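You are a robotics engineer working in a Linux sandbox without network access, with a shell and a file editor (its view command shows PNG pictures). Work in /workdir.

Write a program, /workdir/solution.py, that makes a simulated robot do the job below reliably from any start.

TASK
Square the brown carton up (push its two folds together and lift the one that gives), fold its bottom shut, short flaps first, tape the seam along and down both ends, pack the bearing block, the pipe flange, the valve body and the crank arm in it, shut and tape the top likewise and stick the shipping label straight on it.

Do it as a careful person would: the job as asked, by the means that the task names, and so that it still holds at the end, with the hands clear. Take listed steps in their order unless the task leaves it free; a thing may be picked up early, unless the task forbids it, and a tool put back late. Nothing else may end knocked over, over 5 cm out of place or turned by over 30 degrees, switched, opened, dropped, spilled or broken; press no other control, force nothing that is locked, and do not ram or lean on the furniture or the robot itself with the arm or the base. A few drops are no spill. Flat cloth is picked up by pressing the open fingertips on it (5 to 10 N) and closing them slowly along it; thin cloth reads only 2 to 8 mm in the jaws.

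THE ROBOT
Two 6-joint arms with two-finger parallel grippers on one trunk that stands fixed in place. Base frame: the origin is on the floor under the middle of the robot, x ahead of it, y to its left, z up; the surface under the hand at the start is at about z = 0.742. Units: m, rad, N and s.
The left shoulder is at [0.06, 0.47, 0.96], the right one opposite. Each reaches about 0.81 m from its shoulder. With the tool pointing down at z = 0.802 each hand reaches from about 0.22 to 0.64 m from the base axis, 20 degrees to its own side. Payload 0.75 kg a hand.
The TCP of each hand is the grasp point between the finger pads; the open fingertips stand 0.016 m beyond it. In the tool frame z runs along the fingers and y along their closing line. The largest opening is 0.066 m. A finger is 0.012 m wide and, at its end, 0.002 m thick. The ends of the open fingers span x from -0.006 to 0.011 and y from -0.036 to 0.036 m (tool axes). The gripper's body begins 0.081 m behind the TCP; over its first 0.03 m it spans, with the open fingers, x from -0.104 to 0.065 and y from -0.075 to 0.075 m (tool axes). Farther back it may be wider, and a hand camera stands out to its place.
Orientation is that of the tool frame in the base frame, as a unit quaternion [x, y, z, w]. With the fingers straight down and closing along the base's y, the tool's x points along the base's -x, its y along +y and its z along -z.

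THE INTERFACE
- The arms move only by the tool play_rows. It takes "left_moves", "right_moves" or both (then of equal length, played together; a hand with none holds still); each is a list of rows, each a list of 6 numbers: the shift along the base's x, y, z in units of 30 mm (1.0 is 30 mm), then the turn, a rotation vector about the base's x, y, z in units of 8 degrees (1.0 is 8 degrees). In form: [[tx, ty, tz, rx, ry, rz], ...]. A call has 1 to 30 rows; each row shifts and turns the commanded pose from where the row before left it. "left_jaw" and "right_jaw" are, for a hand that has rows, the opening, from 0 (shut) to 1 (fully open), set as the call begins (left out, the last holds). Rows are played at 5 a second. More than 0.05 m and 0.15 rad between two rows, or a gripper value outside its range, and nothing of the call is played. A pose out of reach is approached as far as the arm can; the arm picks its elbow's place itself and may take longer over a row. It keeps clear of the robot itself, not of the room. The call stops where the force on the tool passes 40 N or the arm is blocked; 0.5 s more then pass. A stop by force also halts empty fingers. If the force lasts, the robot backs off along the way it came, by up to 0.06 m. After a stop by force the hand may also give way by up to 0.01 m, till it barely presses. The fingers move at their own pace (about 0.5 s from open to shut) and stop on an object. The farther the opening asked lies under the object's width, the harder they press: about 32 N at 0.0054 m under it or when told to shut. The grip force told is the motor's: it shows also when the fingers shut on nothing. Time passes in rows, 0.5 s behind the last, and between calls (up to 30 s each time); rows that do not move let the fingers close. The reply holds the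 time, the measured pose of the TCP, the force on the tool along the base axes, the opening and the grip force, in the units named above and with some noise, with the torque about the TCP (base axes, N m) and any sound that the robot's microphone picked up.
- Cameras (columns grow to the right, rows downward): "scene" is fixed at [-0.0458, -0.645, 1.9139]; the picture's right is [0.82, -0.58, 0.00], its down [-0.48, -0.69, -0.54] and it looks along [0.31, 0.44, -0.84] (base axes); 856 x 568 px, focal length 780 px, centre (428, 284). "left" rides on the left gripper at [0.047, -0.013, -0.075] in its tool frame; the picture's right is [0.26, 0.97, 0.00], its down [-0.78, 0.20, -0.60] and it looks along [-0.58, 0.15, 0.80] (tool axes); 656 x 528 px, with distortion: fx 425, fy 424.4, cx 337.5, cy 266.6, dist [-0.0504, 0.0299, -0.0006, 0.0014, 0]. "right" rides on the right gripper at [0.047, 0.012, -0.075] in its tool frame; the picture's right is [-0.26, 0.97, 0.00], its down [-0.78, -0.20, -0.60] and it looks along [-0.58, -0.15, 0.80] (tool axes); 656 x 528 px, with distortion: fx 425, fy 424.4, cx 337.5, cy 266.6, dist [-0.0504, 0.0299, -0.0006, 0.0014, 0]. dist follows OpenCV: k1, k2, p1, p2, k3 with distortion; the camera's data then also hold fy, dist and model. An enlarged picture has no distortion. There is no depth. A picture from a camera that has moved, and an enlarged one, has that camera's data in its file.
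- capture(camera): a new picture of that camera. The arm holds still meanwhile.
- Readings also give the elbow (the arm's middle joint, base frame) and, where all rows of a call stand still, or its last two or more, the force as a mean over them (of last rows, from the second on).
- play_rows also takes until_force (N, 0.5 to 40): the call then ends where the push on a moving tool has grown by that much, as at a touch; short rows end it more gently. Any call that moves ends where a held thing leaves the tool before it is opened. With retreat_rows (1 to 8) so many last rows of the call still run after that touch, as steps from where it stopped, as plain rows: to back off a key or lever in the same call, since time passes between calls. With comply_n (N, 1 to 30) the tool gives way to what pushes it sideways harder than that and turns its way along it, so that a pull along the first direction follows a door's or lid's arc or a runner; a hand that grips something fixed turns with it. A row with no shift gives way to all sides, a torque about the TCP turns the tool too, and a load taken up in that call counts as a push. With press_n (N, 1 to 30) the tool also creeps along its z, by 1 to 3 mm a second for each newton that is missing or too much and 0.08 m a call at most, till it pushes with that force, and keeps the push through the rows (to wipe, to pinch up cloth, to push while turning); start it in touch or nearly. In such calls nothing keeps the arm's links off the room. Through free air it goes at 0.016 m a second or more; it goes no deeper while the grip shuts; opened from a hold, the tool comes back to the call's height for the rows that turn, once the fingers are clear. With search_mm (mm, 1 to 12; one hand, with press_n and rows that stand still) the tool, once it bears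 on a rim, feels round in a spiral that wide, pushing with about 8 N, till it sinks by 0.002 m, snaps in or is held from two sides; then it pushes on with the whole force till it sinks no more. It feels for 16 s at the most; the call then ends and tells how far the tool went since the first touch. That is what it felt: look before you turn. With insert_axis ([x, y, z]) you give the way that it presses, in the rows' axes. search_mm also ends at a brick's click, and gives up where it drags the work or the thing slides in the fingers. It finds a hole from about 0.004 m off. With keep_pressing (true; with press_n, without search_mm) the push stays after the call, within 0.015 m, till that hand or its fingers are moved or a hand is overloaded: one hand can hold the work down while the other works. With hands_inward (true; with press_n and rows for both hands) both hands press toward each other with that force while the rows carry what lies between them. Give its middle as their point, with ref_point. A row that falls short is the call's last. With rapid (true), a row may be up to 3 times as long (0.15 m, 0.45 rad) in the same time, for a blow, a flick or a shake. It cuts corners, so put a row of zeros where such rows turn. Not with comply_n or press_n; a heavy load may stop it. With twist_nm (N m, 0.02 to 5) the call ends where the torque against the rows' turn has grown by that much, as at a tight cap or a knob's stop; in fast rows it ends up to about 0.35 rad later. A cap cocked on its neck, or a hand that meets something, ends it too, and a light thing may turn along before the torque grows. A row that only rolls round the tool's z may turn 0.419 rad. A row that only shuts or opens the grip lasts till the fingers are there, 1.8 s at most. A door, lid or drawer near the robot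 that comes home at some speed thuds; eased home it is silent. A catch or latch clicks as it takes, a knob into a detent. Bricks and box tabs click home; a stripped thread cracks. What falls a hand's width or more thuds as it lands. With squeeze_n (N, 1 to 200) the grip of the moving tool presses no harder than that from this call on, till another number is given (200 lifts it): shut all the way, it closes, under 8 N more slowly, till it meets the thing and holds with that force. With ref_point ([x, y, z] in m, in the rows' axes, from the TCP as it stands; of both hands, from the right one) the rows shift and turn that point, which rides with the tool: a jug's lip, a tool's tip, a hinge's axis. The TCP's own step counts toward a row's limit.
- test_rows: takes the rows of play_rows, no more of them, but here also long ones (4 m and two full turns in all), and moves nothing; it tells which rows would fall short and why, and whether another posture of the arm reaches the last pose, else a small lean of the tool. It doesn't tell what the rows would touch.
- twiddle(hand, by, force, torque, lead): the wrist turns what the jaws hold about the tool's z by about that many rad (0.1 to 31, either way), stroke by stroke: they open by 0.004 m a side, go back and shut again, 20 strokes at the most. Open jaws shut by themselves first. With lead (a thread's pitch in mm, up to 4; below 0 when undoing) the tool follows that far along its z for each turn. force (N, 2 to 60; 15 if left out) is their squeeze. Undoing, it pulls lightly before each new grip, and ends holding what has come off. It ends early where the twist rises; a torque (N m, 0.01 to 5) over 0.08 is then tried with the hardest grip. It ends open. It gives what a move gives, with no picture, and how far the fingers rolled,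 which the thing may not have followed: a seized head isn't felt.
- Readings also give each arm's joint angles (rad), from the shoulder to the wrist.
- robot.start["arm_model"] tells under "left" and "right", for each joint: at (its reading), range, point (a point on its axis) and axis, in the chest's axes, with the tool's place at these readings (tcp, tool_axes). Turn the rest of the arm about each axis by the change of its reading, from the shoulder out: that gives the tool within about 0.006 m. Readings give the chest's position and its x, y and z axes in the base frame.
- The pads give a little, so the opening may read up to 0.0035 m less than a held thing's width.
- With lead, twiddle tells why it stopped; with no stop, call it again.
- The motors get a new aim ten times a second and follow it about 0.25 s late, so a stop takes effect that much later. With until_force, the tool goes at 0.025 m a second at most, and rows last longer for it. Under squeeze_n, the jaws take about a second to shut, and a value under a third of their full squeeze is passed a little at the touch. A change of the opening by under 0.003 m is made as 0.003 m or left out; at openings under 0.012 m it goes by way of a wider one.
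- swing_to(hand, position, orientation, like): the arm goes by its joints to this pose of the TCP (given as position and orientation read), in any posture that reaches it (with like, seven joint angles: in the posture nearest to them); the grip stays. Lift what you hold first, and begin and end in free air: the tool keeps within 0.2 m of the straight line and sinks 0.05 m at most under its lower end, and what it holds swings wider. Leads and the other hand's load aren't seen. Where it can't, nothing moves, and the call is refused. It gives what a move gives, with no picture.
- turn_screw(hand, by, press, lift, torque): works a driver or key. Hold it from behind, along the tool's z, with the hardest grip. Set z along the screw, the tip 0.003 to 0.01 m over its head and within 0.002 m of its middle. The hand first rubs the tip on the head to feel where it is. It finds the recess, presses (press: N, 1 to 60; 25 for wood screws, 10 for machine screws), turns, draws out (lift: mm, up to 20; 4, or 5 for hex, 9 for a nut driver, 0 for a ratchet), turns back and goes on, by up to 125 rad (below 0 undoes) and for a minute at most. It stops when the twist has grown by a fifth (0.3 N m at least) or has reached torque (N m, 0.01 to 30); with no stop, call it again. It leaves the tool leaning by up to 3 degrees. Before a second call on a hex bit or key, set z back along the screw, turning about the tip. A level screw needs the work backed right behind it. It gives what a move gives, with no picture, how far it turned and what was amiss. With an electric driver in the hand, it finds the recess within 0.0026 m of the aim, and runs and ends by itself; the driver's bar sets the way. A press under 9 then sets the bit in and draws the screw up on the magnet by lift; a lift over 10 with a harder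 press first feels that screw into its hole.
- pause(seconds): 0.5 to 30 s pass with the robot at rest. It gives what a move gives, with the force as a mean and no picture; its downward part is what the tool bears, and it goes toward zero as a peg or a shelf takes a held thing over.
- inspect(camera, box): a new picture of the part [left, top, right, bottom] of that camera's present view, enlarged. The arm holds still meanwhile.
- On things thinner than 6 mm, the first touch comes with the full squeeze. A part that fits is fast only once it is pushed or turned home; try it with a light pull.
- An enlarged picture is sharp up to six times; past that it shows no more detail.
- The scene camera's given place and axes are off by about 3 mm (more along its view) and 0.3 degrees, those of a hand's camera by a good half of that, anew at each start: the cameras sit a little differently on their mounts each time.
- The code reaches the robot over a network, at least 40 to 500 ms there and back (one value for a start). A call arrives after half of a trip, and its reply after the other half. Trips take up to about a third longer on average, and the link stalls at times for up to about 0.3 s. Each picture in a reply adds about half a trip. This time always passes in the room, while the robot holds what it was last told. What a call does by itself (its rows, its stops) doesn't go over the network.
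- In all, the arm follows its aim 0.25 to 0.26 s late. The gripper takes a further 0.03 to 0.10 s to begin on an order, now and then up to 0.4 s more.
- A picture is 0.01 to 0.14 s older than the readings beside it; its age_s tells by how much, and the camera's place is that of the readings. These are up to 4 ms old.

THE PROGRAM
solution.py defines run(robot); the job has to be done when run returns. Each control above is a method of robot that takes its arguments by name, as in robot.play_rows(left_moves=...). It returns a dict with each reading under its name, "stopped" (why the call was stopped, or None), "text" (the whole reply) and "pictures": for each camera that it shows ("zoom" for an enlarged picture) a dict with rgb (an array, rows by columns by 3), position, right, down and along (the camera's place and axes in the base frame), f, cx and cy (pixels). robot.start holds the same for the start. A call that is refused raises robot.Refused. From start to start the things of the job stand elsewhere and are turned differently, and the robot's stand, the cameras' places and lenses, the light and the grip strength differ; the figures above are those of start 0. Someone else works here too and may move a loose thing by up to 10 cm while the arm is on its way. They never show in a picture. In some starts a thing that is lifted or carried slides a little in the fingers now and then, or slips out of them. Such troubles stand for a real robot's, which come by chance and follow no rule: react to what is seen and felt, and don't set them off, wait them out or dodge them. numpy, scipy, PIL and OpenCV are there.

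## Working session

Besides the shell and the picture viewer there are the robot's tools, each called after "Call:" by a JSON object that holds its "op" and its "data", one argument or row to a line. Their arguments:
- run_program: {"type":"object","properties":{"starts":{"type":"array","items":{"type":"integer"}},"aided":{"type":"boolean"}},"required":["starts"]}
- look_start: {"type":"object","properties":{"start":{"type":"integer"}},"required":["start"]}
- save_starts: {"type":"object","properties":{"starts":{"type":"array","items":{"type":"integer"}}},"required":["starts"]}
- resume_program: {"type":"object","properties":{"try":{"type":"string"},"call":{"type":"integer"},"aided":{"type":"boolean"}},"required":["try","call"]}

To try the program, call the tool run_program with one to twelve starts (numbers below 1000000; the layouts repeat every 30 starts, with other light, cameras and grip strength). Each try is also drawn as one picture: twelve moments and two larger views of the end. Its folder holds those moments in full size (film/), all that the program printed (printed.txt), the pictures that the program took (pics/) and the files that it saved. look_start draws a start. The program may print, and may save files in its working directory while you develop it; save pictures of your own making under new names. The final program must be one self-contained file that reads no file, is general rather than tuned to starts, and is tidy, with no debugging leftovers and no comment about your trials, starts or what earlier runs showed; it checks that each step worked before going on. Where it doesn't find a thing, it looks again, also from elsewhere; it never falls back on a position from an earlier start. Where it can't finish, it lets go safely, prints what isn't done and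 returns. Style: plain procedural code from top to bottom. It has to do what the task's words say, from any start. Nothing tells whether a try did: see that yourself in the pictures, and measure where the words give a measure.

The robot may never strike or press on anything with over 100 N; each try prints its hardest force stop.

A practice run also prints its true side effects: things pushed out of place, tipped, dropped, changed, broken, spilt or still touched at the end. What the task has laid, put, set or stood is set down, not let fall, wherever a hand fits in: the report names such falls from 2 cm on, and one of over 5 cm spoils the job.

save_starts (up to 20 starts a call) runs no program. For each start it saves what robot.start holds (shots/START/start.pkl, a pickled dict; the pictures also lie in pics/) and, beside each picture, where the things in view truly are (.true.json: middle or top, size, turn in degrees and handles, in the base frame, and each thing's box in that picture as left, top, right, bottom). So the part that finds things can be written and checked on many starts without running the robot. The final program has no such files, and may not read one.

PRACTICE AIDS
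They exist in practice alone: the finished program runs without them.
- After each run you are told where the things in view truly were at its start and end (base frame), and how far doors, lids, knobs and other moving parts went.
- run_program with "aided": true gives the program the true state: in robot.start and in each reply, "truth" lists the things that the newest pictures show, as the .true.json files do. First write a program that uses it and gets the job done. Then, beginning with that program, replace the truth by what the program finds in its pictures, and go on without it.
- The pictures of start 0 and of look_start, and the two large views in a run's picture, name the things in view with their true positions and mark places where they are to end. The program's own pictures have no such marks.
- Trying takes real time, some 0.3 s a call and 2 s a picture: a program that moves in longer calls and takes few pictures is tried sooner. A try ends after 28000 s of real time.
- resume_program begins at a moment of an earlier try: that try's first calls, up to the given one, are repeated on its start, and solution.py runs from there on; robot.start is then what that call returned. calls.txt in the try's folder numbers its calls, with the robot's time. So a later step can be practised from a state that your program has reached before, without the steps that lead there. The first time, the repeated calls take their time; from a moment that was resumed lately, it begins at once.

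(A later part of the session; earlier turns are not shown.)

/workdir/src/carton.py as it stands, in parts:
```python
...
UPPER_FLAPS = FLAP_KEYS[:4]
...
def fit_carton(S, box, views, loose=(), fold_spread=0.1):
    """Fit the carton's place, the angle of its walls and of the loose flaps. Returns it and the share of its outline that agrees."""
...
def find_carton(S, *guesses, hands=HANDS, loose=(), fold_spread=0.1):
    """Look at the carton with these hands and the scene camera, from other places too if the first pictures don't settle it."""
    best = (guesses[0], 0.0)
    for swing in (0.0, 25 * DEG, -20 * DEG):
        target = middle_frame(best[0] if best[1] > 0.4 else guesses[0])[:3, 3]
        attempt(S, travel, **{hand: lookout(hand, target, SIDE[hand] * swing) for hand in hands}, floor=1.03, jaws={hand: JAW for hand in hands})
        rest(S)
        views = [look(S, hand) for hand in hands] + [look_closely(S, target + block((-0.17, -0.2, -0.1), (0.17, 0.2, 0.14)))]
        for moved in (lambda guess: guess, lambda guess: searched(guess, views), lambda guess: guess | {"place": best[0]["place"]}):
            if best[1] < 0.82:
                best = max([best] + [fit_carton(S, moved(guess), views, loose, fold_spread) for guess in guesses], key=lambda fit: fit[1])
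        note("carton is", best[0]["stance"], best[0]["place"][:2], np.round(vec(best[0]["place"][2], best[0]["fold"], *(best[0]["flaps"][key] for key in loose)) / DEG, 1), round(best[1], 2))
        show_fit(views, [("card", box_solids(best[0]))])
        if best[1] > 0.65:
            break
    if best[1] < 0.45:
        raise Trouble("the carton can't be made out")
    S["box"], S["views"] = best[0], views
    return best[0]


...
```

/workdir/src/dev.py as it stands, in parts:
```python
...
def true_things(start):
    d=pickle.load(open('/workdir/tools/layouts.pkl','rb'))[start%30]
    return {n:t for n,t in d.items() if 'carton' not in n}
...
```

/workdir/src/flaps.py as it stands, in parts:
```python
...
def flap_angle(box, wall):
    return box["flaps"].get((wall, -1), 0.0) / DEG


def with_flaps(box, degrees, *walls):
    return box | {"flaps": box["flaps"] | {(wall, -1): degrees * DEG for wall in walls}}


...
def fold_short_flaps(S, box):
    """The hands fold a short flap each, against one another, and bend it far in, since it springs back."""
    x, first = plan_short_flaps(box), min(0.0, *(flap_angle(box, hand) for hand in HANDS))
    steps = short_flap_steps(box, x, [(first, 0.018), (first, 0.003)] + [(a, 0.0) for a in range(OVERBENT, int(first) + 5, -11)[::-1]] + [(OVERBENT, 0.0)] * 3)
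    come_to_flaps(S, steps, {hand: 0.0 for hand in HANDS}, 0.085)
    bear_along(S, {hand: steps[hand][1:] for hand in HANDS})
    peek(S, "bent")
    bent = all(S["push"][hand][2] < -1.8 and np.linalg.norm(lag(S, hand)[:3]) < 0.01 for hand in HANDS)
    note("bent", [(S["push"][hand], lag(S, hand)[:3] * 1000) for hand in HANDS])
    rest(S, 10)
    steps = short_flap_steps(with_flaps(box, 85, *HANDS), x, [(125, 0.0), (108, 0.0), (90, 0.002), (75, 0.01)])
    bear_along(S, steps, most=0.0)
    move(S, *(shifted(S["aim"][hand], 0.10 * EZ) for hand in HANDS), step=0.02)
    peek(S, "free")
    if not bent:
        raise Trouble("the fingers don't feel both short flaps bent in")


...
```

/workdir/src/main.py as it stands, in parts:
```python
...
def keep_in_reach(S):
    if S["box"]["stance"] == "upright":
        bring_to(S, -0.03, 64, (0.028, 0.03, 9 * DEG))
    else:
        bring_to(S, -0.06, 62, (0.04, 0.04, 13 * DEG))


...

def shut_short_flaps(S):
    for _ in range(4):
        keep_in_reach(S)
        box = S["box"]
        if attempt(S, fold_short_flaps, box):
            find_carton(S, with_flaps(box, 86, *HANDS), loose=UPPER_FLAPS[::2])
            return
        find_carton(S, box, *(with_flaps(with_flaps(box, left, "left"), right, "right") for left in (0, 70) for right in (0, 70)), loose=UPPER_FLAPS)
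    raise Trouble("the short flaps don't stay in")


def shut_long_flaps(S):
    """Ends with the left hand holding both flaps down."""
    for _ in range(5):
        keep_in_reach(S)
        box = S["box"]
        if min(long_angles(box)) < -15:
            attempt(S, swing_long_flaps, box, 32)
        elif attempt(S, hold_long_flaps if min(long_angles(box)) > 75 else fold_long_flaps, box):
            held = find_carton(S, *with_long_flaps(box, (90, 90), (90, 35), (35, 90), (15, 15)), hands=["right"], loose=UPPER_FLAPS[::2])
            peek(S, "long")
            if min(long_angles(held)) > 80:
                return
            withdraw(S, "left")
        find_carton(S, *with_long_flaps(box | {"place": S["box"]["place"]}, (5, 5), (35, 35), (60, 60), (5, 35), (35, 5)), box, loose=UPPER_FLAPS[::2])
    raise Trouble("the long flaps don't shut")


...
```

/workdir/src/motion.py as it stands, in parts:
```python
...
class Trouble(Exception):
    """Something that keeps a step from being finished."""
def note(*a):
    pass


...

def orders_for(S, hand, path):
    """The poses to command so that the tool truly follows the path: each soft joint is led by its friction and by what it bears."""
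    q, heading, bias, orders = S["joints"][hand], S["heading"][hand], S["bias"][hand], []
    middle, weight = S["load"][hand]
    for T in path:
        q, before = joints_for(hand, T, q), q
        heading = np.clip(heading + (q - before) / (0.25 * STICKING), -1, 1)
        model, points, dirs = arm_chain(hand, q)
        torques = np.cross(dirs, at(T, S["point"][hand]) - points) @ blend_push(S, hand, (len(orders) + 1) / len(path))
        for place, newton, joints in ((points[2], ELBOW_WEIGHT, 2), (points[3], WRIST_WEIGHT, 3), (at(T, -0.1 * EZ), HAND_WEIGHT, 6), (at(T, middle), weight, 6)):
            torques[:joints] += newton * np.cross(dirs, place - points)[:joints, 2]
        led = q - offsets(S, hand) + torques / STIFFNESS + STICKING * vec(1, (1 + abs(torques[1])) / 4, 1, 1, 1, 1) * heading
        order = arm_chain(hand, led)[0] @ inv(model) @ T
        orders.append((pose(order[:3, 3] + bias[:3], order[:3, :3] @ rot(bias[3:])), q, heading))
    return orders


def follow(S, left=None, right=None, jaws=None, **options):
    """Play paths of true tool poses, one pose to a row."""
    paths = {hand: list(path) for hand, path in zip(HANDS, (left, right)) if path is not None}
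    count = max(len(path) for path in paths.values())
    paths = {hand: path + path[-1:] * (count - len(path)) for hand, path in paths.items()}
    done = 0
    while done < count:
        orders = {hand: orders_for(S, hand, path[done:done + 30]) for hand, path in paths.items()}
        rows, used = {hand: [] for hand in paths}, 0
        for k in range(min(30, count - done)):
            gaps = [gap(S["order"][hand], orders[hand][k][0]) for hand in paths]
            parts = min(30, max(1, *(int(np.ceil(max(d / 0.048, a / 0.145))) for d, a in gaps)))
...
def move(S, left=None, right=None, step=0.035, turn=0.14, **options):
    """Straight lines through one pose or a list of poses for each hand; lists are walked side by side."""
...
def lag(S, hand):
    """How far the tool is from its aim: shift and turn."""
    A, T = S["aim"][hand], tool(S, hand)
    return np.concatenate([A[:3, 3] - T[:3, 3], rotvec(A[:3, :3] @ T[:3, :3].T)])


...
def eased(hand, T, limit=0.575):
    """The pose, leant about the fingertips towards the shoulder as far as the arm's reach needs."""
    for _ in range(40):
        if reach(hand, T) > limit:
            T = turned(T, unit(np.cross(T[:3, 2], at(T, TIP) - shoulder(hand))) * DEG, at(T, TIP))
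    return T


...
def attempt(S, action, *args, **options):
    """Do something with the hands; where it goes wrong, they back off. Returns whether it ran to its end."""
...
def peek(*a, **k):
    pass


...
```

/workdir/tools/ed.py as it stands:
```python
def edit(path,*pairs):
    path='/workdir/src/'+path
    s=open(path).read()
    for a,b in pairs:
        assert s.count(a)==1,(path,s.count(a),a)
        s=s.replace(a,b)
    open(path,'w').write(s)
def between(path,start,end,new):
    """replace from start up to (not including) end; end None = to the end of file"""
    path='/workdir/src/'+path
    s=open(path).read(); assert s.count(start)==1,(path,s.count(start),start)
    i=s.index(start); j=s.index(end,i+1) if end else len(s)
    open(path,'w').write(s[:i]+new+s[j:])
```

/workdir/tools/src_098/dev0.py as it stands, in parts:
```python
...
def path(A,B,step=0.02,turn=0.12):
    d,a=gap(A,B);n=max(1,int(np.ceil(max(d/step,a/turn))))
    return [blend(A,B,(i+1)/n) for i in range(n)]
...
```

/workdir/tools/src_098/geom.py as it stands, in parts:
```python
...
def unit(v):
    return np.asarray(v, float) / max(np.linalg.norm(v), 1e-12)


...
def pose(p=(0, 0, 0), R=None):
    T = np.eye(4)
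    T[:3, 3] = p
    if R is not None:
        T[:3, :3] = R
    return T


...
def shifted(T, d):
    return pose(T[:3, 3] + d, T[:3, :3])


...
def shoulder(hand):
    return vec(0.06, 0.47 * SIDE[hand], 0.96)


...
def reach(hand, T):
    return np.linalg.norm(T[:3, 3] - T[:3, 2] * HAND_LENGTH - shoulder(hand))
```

View /tmp/m.png

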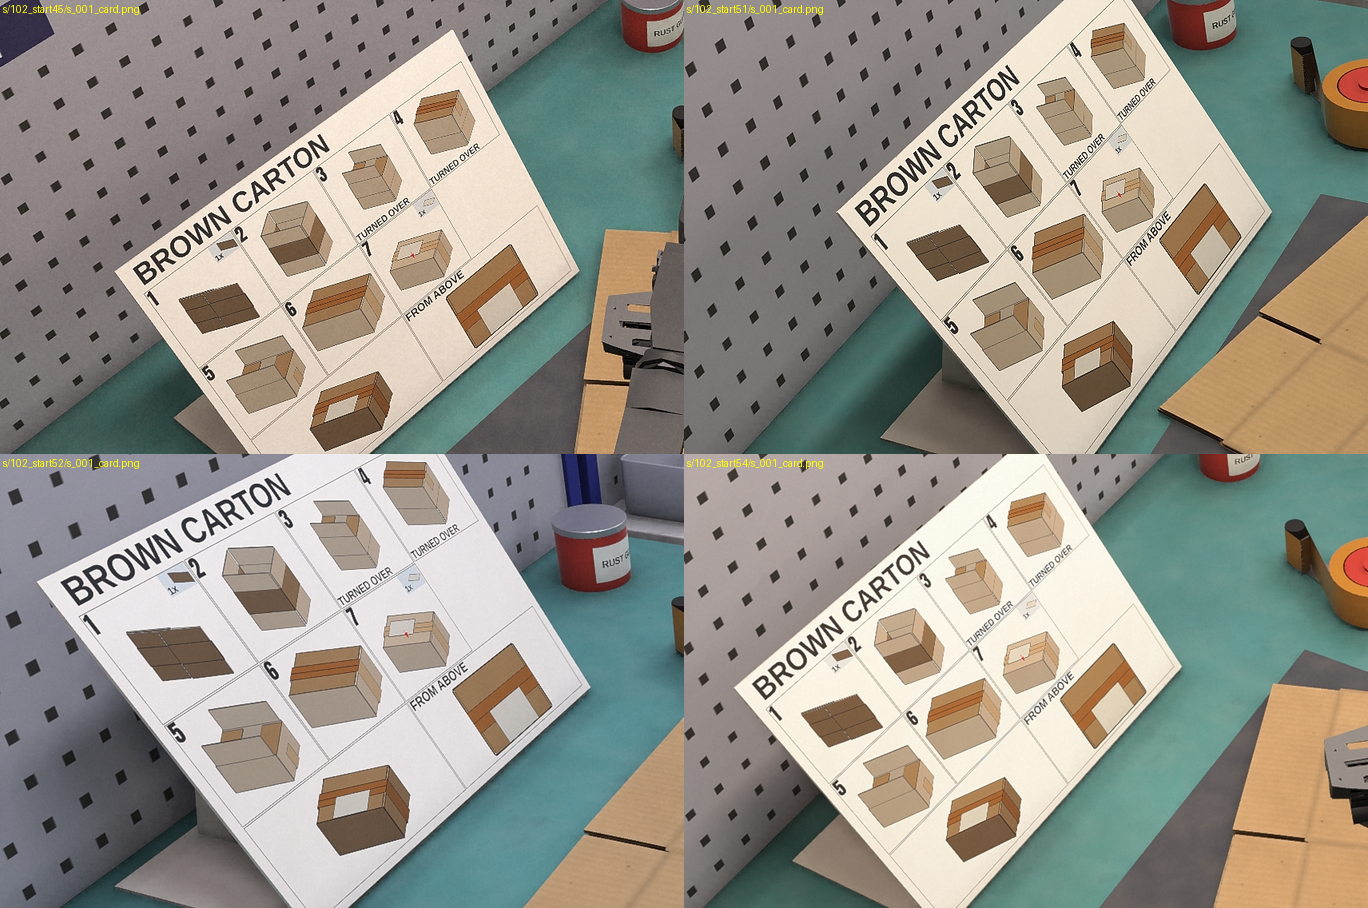

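```bash
cd /workdir; cat > /tmp/e.py <<'EOF'
import sys; sys.path.insert(0,'/workdir/tools')
from ed import *
edit('motion.py',
('''def orders_for(S, hand, path):''','''def short_of_stretch(hand, T, limit):
    """The pose, drawn towards the shoulder so that the elbow never passes through the straight arm, where it would stick."""
    return shifted(T, -max(0.0, reach(hand, T) - limit) * unit(at(T, -HAND_LENGTH * EZ) - shoulder(hand)))


def orders_for(S, hand, path):'''),
('''orders.append((pose(order[:3, 3] + bias[:3], order[:3, :3] @ rot(bias[3:])), q, heading))''',
 '''orders.append((short_of_stretch(hand, pose(order[:3, 3] + bias[:3], order[:3, :3] @ rot(bias[3:])), 0.602), q, heading))'''),
('''    paths = {hand: list(path) for hand, path in zip(HANDS, (left, right)) if path is not None}
    count''','''    paths = {hand: [short_of_stretch(hand, T, 0.598) for T in path] for hand, path in zip(HANDS, (left, right)) if path is not None}
    count'''))
edit('flaps.py',
('''    bent = all(S["push"][hand][2] < -1.8 and np.linalg.norm(lag(S, hand)[:3]) < 0.01 for hand in HANDS)
''','''    behind = max(np.linalg.norm(lag(S, hand)[:3]) for hand in HANDS)
'''),
('''    move(S, *(shifted(S["aim"][hand], 0.10 * EZ) for hand in HANDS), step=0.02)
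    peek(S, "free")
    if not bent:
        raise Trouble("the fingers don't feel both short flaps bent in")''','''    move(S, *(eased(hand, shifted(S["aim"][hand], 0.10 * EZ), 0.59) for hand in HANDS), step=0.02)
    peek(S, "free")
    if behind > 0.016:
        raise Trouble("the fingers didn't get down into the carton")'''))
edit('carton.py',
('''                best = max([best] + [fit_carton(S, moved(guess), views, loose, fold_spread) for guess in guesses], key=lambda fit: fit[1])
''','''                fits = [fit_carton(S, moved(guess), views, loose, fold_spread) for guess in guesses]
                note("shares", [round(fit[1], 2) for fit in fits])
                best = max([best, fits[0]] + [(box, share - 0.02) for box, share in fits[1:]], key=lambda fit: fit[1])
'''),
('''    """Look at the carton with these hands and the scene camera, from other places too if the first pictures don't settle it."""''',
'''    """Look at the carton with these hands and the scene camera, from other places too if need be. The first guess is the likeliest."""'''))
between('main.py','def shut_short_flaps(S):','def shut_long_flaps','''def shut_short_flaps(S):
    for _ in range(4):
        keep_in_reach(S)
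        box = S["box"]
        felt = attempt(S, fold_short_flaps, box)
        box = find_carton(S, *(with_flaps(with_flaps(box, left, "left"), right, "right") for left in (86, 0) for right in (86, 0)), loose=UPPER_FLAPS)
        if felt and min(flap_angle(box, hand) for hand in HANDS) > 40:
            S["box"] = with_flaps(box, 86, *HANDS)
            return
    raise Trouble("the short flaps don't stay in")


''')
EOF
python3 /tmp/e.py; for s in 45 54; do N=400 W=170 tools/lg.sh 102_start$s "" "^above\|^start\|^carton is\|^still\|^grip\|^end view\|^reached\|^free\|^down\|^held \[\|^left o\|^far\|^middle\|^edge\|^near\|^off\|^nose\|^laid\|^stood\|^pack plan\|^135\|^116\|^84\|^38\|^bent\|plan\|^turn over\|^tape\|^right down\|^long\|^whole\|^swung\|^packed\|^calib\|^guess\|^card\|^in \|^width" | grep -v "^lifted \[-*[0-2]\.\|^set down \[-*[0-2]" | tr '\n' ';' | cut -c1-3000; echo; done
```

```text
/workdir/runs/102_start45;anchor left [0.0, 0.0, 0.0, 0.0, 0.0, 0.0] [1.0, -1.0, 0.0, -0.0, -0.0, -0.0] None;anchor right [0.0, 0.0, 0.0, 0.0, 0.0, 0.0] [0.0, 0.0, -0.0, 0.0, 0.0, 0.0] None;== saved seen call 62 t 122.7;ratings [1.08, 1.42, 6.68, 11.14, 1.14, 7.1, -5.69, -1.19];drag [0.452, -0.03, 0.0873] 1.1975 [1.49, 1.42, 10.76, 5.82, 1.37, 2.03, 1.27, 1.75];dragged [0.448, -0.034, 0.744] -80.0 0 ;ratings [1.23, 1.42, 10.92, 6.1, 1.48, 2.03, -0.56, 2.08];drag [0.452, -0.03, 0.0873] 1.1975 [1.49, 1.42, 10.76, 5.82, 1.37, 2.03, 1.27, 1.75];dragged [0.454, -0.031, 0.744] -82.0 0 ;ratings [1.38, 1.42, 10.54, 5.9, 1.34, 2.03, 0.02, 1.97];drag [0.452, -0.03, 0.0873] 1.1975 [1.49, 1.42, 10.76, 5.82, 1.37, 2.03, 1.27, 1.75];dragged [0.454, -0.028, 0.744] -83.0 0 ;ratings [1.41, 1.42, 10.59, 5.69, 1.34, 2.03, 0.26, 2.12];mat [293.689, -32.6526, -0.8016];lifted 0.0092 [0.1488, 14.5013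, -0.3396] [-120.1367, 15.0244, 2.3035] [244.8824, -31.5594, 35.2718] -2.0438 1.5014;spun [0.454, -0.015, 0.744] -87.0 0 lw=14;squared [0.46, -0.11, 0.744] -88.0 0 lw=93;== saved square call 156 t 320.3;stand right 0.9912;== saved up call 180 t 363.3;== saved short1 call 210 t 424.4;raise 0.429;lay 0.3735;== saved tape1 call 345 t 670.2;== saved over call 375 t 721.6;shift [1.0, 1.0];== saved open call 411 t 784.1;== saved packed call 554 t 1030.0;== saved short2 call 584 t 1080.9;raise 0.4249;lay 0.3471;== saved tape2 call 731 t 1352.6;label grip -0.663 [0.9848, -0.1736, 0.0] [0.0, 0.0, -1.0];open [0.371, 0.03, 0.794] -23.0 90 ftf=90 ktf=90 ltf=90 lw=89 rtf=91;label fit [-4.027, -0.8923, 0.7009] [0.3701, 16.7339] [[109, 108]];dab right [0.0, 0.0, -1.0];label off [-0.0008, 0.0011, -0.0021];== saved label call 831 t 1525.7;anchor left [2.0, -0.0, -1.0, 0.0, -0.0, -1.0] [1.0, 0.0, -1.0, 0.0, -0.0, -1.0] None;anchor right [-1.0, 0.0, 1.0, -0.0, 0.0, -0.0] [1.0, 2.0, 1.0, 0.0, -0.0, -0.0] None;end [0.37, 0.031, 0.794] -23.0 90 ftf=90 ktf=90 ltf=90 lw=89 rtf=91;

/workdir/runs/102_start54;anchor left [0.0, 0.0, 0.0, 0.0, 0.0, 0.0] [0.0, 0.0, -0.0, 0.0, -0.0, 0.0] None;anchor right [0.0, 0.0, 0.0, 0.0, 0.0, 0.0] [1.0, 0.0, 0.0, -0.0, -0.0, -0.0] None;== saved seen call 62 t 106.3;ratings [0.66, 1.42, 7.54, 2.4, 0.59, 2.42, 2.63, 3.9];drag [0.46, 0.0, 0.0873] 1.2547 [1.6, 1.42, 11.24, 4.32, 1.37, 2.44, 3.63, 2.68];dragged [0.464, -0.007, 0.744] -84.0 0 ;ratings [1.57, 1.42, 11.5, 4.35, 1.44, 2.42, 2.87, 2.62];mat [294.1664, -30.5702, -1.5598];lifted 0.0092 [0.2634, 13.8239, -0.3241] [-118.9225, 16.4796, 2.7615] [247.095, -32.4158, 34.1428] -0.5719 1.5559;spun [0.466, 0.005, 0.744] -86.0 0 lw=14;squared [0.47, -0.089, 0.744] -85.0 0 lw=93;== saved square call 120 t 223.8;stand right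 0.711;== saved up call 142 t 259.7;odd right hand out of reach, approached as far as the arm can: row 5 (row 5: the arm is stretched; short by 0.009 m and 0.0 rad);== saved short1 call 173 t 314.8;raise 0.4267;lay 0.4701;== saved tape1 call 317 t 531.6;== saved over call 348 t 578.2;shift [1.0, 1.0];== saved open call 381 t 631.6;== saved packed call 521 t 837.6;== saved short2 call 553 t 882.3;raise 0.4359;odd right hand out of reach, approached as far as the arm can: row 1 (row 1: joint 2 at its end (1 is at the shoulder); short by 0.004 m and 0.017 rad);odd right hand out of reach, approached as far as the arm can: row 1 (row 1: joint 2 at its end (1 is at the shoulder); short by 0.016 m and 0.052 rad);odd right hand out of reach, approached as far as the arm can: row 1 (row 1: joint 2 at its end (1 is at the shoulder); short by 0.008 m and 0.052 rad);odd right hand out of reach, approached as far as the arm can: row 1 (row 1: joint 2 at its end (1 is at the shoulder); short by 0.009 m and 0.052 rad);lay 0.6169;== saved tape2 call 753 t 1163.3;label grip 1.0 [1.0, 0.0, 0.0] [0.0, 0.0, 1.0];open [0.445, 0.04, 0.794] -29.0 90 ftf=90 ktf=90 ltf=90 lw=88 rtf=90;label fit [-4.0908, 0.2221, 0.5631] [0.3233, 16.817] [[107, 106]];dab left [0.4067, 0.0, -0.9135];label off [0.001, 0.0011, -0.0124];== saved label call 862 t 1313.0;anchor left [1.0, -1.0, -1.0, -0.0, -0.0, -1.0] [1.0, -1.0, -1.0, 0.0, -0.0, -1.0] None;anchor right [-2.0, 0.0, 0.0, -2.0, 1.0, -0.0] [0.0, 5.0, -8.0, -1.0, 0.0, -0.0] None;end [0.43, 0.052, 0.794] -27.0 90 ftf=90 ktf=90 ltf=90 lw=88 rtf=90;
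```

```bash
cd /workdir; sed -n '/== saved short2/,/== saved tape2/p' runs/102_start54/log.txt | grep "^r \|^odd\|^grip\|^carton\|^tape" | sed -n '1,200p' | awk '{ if ($1=="grip") print "grip",$2,$3,$4,$5,$6,$7,$8; else print}' | cut -c1-90 | tail -78 | pr -2 -t -w 170
```

```text
r -107 -17 24 L-3 P 0.0 0.0 lag 1 4 -2 [y 126 t93]				     r 69 -5 24 L-7 P 0.0 0.0 lag 1 2 -4 [y 154 t88]
grip [-2.8246, 0.1977, -0.2039] [0.1671, -3.9722, -0.2753] 50.4296		     r 69 -5 12 L-7 P -0.0 -1.9 lag -2 -2 2 [y 158 t88]
r -107 -17 24 L-3 P 0.0 0.0 lag 1 1 -2 [y 141 t89]				     r 69 -5 12 L-7 P -0.0 -6.5 lag -2 -9 5 [y 164 t87]
r -107 -17 12 L-3 P -0.0 -1.8 lag 0 -0 2 [y 141 t89]				     r 78 -5 12 L-8 P 0.0 -6.5 lag 1 -9 5 [y 163 t87]
r -107 -17 12 L-3 P -0.0 -6.0 lag 1 -3 4 [y 145 t88] rip			     r 87 -9 12 L-8 P 0.1 -6.5 lag 4 -9 5 [y 162 t86] rip
r -98 -17 12 L-3 P 0.0 -6.0 lag 11 -5 5 [y 148 t88]				     r 96 -11 12 L-8 P 0.5 -6.5 lag -1 -9 5 [y 157 t87] rip
r -89 -19 12 L-3 P 0.9 -6.0 lag -10 -1 4 [y 140 t88] rip			     r 96 -5 14 L-8 P 0.0 0.0 lag -2 -2 0 [y 157 t88]
r -80 -18 12 L-3 P 0.1 -6.0 lag -2 -1 4 [y 141 t88]				     r 137 -5 -7 L-77 P 0.0 0.0 lag 2 -6 3 [y 161 yaw -4] rip, rip
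r -71 -18 12 L-4 P -0.1 -6.0 lag 3 -3 4 [y 143 t88]				     grip [1.5171, 0.1251, -0.1724] [-0.3945, 1.2997, 0.4897] 50.1966
r -62 -19 12 L-4 P 0.2 -6.0 lag 0 -3 4 [y 142 t88] rip				     r 137 -5 -7 L-77 P 0.0 0.0 lag 0 -5 1 [y 155 yaw -2]
r -53 -19 12 L-4 P 0.3 -6.0 lag -0 -4 4 [y 142 t88]				     r 125 -5 -7 L-77 P -1.0 -0.0 lag 2 -1 -5 [y 153 yaw -2] rip
r -44 -20 12 L-4 P 0.2 -6.0 lag -1 -3 4 [y 141 t88] rip				     r 125 -5 -7 L-77 P -3.4 -0.0 lag 7 -2 -11 [y 153 yaw -2] rip
r -35 -20 12 L-5 P 0.2 -6.0 lag 1 -4 4 [y 142 t88]				     r 125 -5 -16 L-75 P -3.4 -0.6 lag 7 -1 -19 [y 152 yaw -2]
r -26 -20 12 L-5 P 0.3 -6.0 lag 0 -3 4 [y 141 t88] rip				     r 125 -5 -24 L-74 P -3.4 -2.3 lag 4 3 -22 [y 154 yaw -3]
r -17 -20 12 L-5 P 0.3 -6.0 lag -0 -3 4 [y 140 t88]				     r 125 -3 -33 L-72 P -3.4 -4.0 lag 0 4 -20 [y 153 yaw -2]
r -8 -20 12 L-5 P 0.3 -6.0 lag -0 -3 4 [y 141 t88] rip				     r 125 -2 -43 L-71 P -3.4 -4.0 lag -1 6 -26 [y 154 yaw -2]
r 0 -20 12 L-6 P 0.2 -6.0 lag 1 -3 4 [y 141 t88]				     r 125 0 -50 L-70 P -3.4 -4.0 lag -2 8 -32 [y 155 yaw -2]
r 9 -20 12 L-6 P 0.3 -6.0 lag -1 -4 4 [y 141 t88] rip				     r 137 -5 -10 L-76 P 0.0 0.0 lag 3 -1 -2 [y 156 yaw -3] rip
r 18 -20 12 L-6 P 0.0 -6.0 lag 3 -5 4 [y 142 t88]				     grip [-2.0774, -0.0883, 0.7416] [-0.5034, -4.1919, 2.0938] 54.3988
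r 27 -21 12 L-6 P 0.3 -6.0 lag -1 -4 4 [y 140 t88] rip				     odd right hand out of reach, approached as far as the arm can: row 1 (row 1: joint 2
r 36 -21 12 L-7 P 0.2 -6.0 lag 1 -4 4 [y 140 t88]				     r 137 -17 -10 L-76 P 0.0 0.0 lag 2 3 3 [y 157 yaw -4]
r 45 -21 12 L-7 P 0.3 -6.0 lag -1 -4 4 [y 139 t88] rip				     odd right hand out of reach, approached as far as the arm can: row 1 (row 1: joint 2
r 54 -20 12 L-7 P 0.2 -6.0 lag 1 -5 4 [y 141 t88]				     odd right hand out of reach, approached as far as the arm can: row 1 (row 1: joint 2
r 63 -21 12 L-7 P 0.3 -6.0 lag -3 -5 4 [y 140 t88] rip				     odd right hand out of reach, approached as far as the arm can: row 1 (row 1: joint 2
r 72 -21 12 L-8 P 0.1 -6.0 lag 1 -6 4 [y 141 t88]				     r 125 -17 -10 L-76 P -1.2 -0.0 lag 7 -3 13 [y 162 yaw -5] rip
r 81 -22 12 L-8 P 0.2 -6.0 lag -1 -7 4 [y 141 t88]				     r 125 -17 -10 L-76 P -3.9 -0.0 lag 7 -4 12 [y 162 yaw -5]
r 90 -23 12 L-8 P 0.1 -6.0 lag -0 -6 4 [y 138 t88]				     r 125 -17 -19 L-75 P -3.9 -0.6 lag 8 -6 11 [y 163 yaw -5]
r 99 -22 12 L-8 P 0.1 -6.0 lag -2 -5 4 [y 138 t88]				     r 125 -19 -27 L-73 P -3.9 0.4 lag 8 -7 6 [y 162 yaw -5]
r 69 -17 24 L-7 P 0.0 0.0 lag -0 -1 0 [y 140 t89]				     r 125 -21 -37 L-72 P -3.9 1.0 lag 8 -6 2 [y 160 yaw -5]
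grip [-0.5624, 0.08, 0.3245] [0.0028, -0.6456, 0.0417] 51.0757			     r 125 -22 -46 L-70 P -3.9 1.0 lag 8 -8 1 [y 160 yaw -5] rip
r 69 -29 24 L-7 P 0.0 0.0 lag -2 3 -1 [y 127 t89]				     r 125 -23 -50 L-70 P -3.9 1.0 lag 9 -7 -1 [y 160 yaw -6]
r 69 -29 12 L-7 P -0.0 -1.9 lag -1 -3 2 [y 132 t88]				     grip [3.3141, -0.1844, -0.1577] [-0.661, 5.8769, 1.3608] 48.5058
r 69 -29 12 L-7 P -0.0 -6.5 lag -1 -7 5 [y 137 t87]				     r 125 -17 -58 L-62 P -3.0 -1.0 lag 6 -7 15 [y 150 yaw -1] snap, rip
r 78 -29 12 L-8 P 0.0 -6.5 lag 6 -8 5 [y 137 t87]				     r 160 -17 -58 L-62 P 0.0 0.0 lag 7 -4 15 [y 148 yaw -1]
r 87 -32 12 L-8 P 0.6 -6.5 lag -5 -9 4 [y 135 t87]				     r 150 12 50 L-30 P 0.0 0.0 lag 6 2 11 [y 173 t90] snap
r 96 -35 12 L-8 P 0.1 -6.5 lag 1 -9 5 [y 132 t87]				     grip [0.9524, -0.6916, 0.0724] [0.8739, 1.0364, 1.9631] 47.4459
r 104 -36 12 L-9 P 0.2 -6.5 lag -0 -8 4 [y 130 t87]				     carton is upright [0.4086, -0.0221] [60.8, 92.4, 85.1, 84.9] 0.93
r 69 -29 24 L-7 P 0.0 0.0 lag -2 -2 0 [y 131 t88]				     taped [0.445, 0.04, 0.794] -29.0 90 ftf=90 ktf=90 ltf=90 lw=88 rtf=90
grip [-0.4498, -0.154, 0.0359] [-0.0573, -0.408, 0.0196] 51.4848		     tape [0.65, 0.6, 0.54, 0.72, 0.69, 0.71, 0.71, 0.71, 0.7, 0.71, 0.74, 0.75, 0.75, 0.
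```

```bash
cd /workdir; ls; wc -l src/*.py; cat solution.py; cat tools/go.sh
```

```text
pics
runs
shots
solution.py
src
start0
tools
   278 src/carton.py
   143 src/dev.py
    44 src/dev0.py
   206 src/flaps.py
   126 src/geom.py
   276 src/gun.py
   145 src/label.py
   156 src/main.py
   466 src/motion.py
   117 src/parts.py
    44 src/seam.py
   235 src/square.py
   104 src/survey.py
   157 src/things.py
   312 src/vision.py
  2809 total
import sys; sys.path[:0]=['/workdir/src','/workdir/tools']
from main import *
from dev import *
hook()
def run(robot):
    drive(robot,STEPS,)
#!/bin/bash
# usage: [P=1] go.sh [run tag] [last] : write the dev driver
cd /workdir
if [ -n "$2" ]; then A="first='$2',run='$1',"; grep "== saved $2 " runs/$1/log.txt; fi
[ -n "$3" ] && A="${A}last='$3',"
[ -n "$P" ] && A="${A}pics=True,"
cat > solution.py <<EOT
import sys; sys.path[:0]=['/workdir/src','/workdir/tools']
from main import *
from dev import *
hook()
def run(robot):
    drive(robot,STEPS,$A)
EOT
python3 -c "import solution"
```

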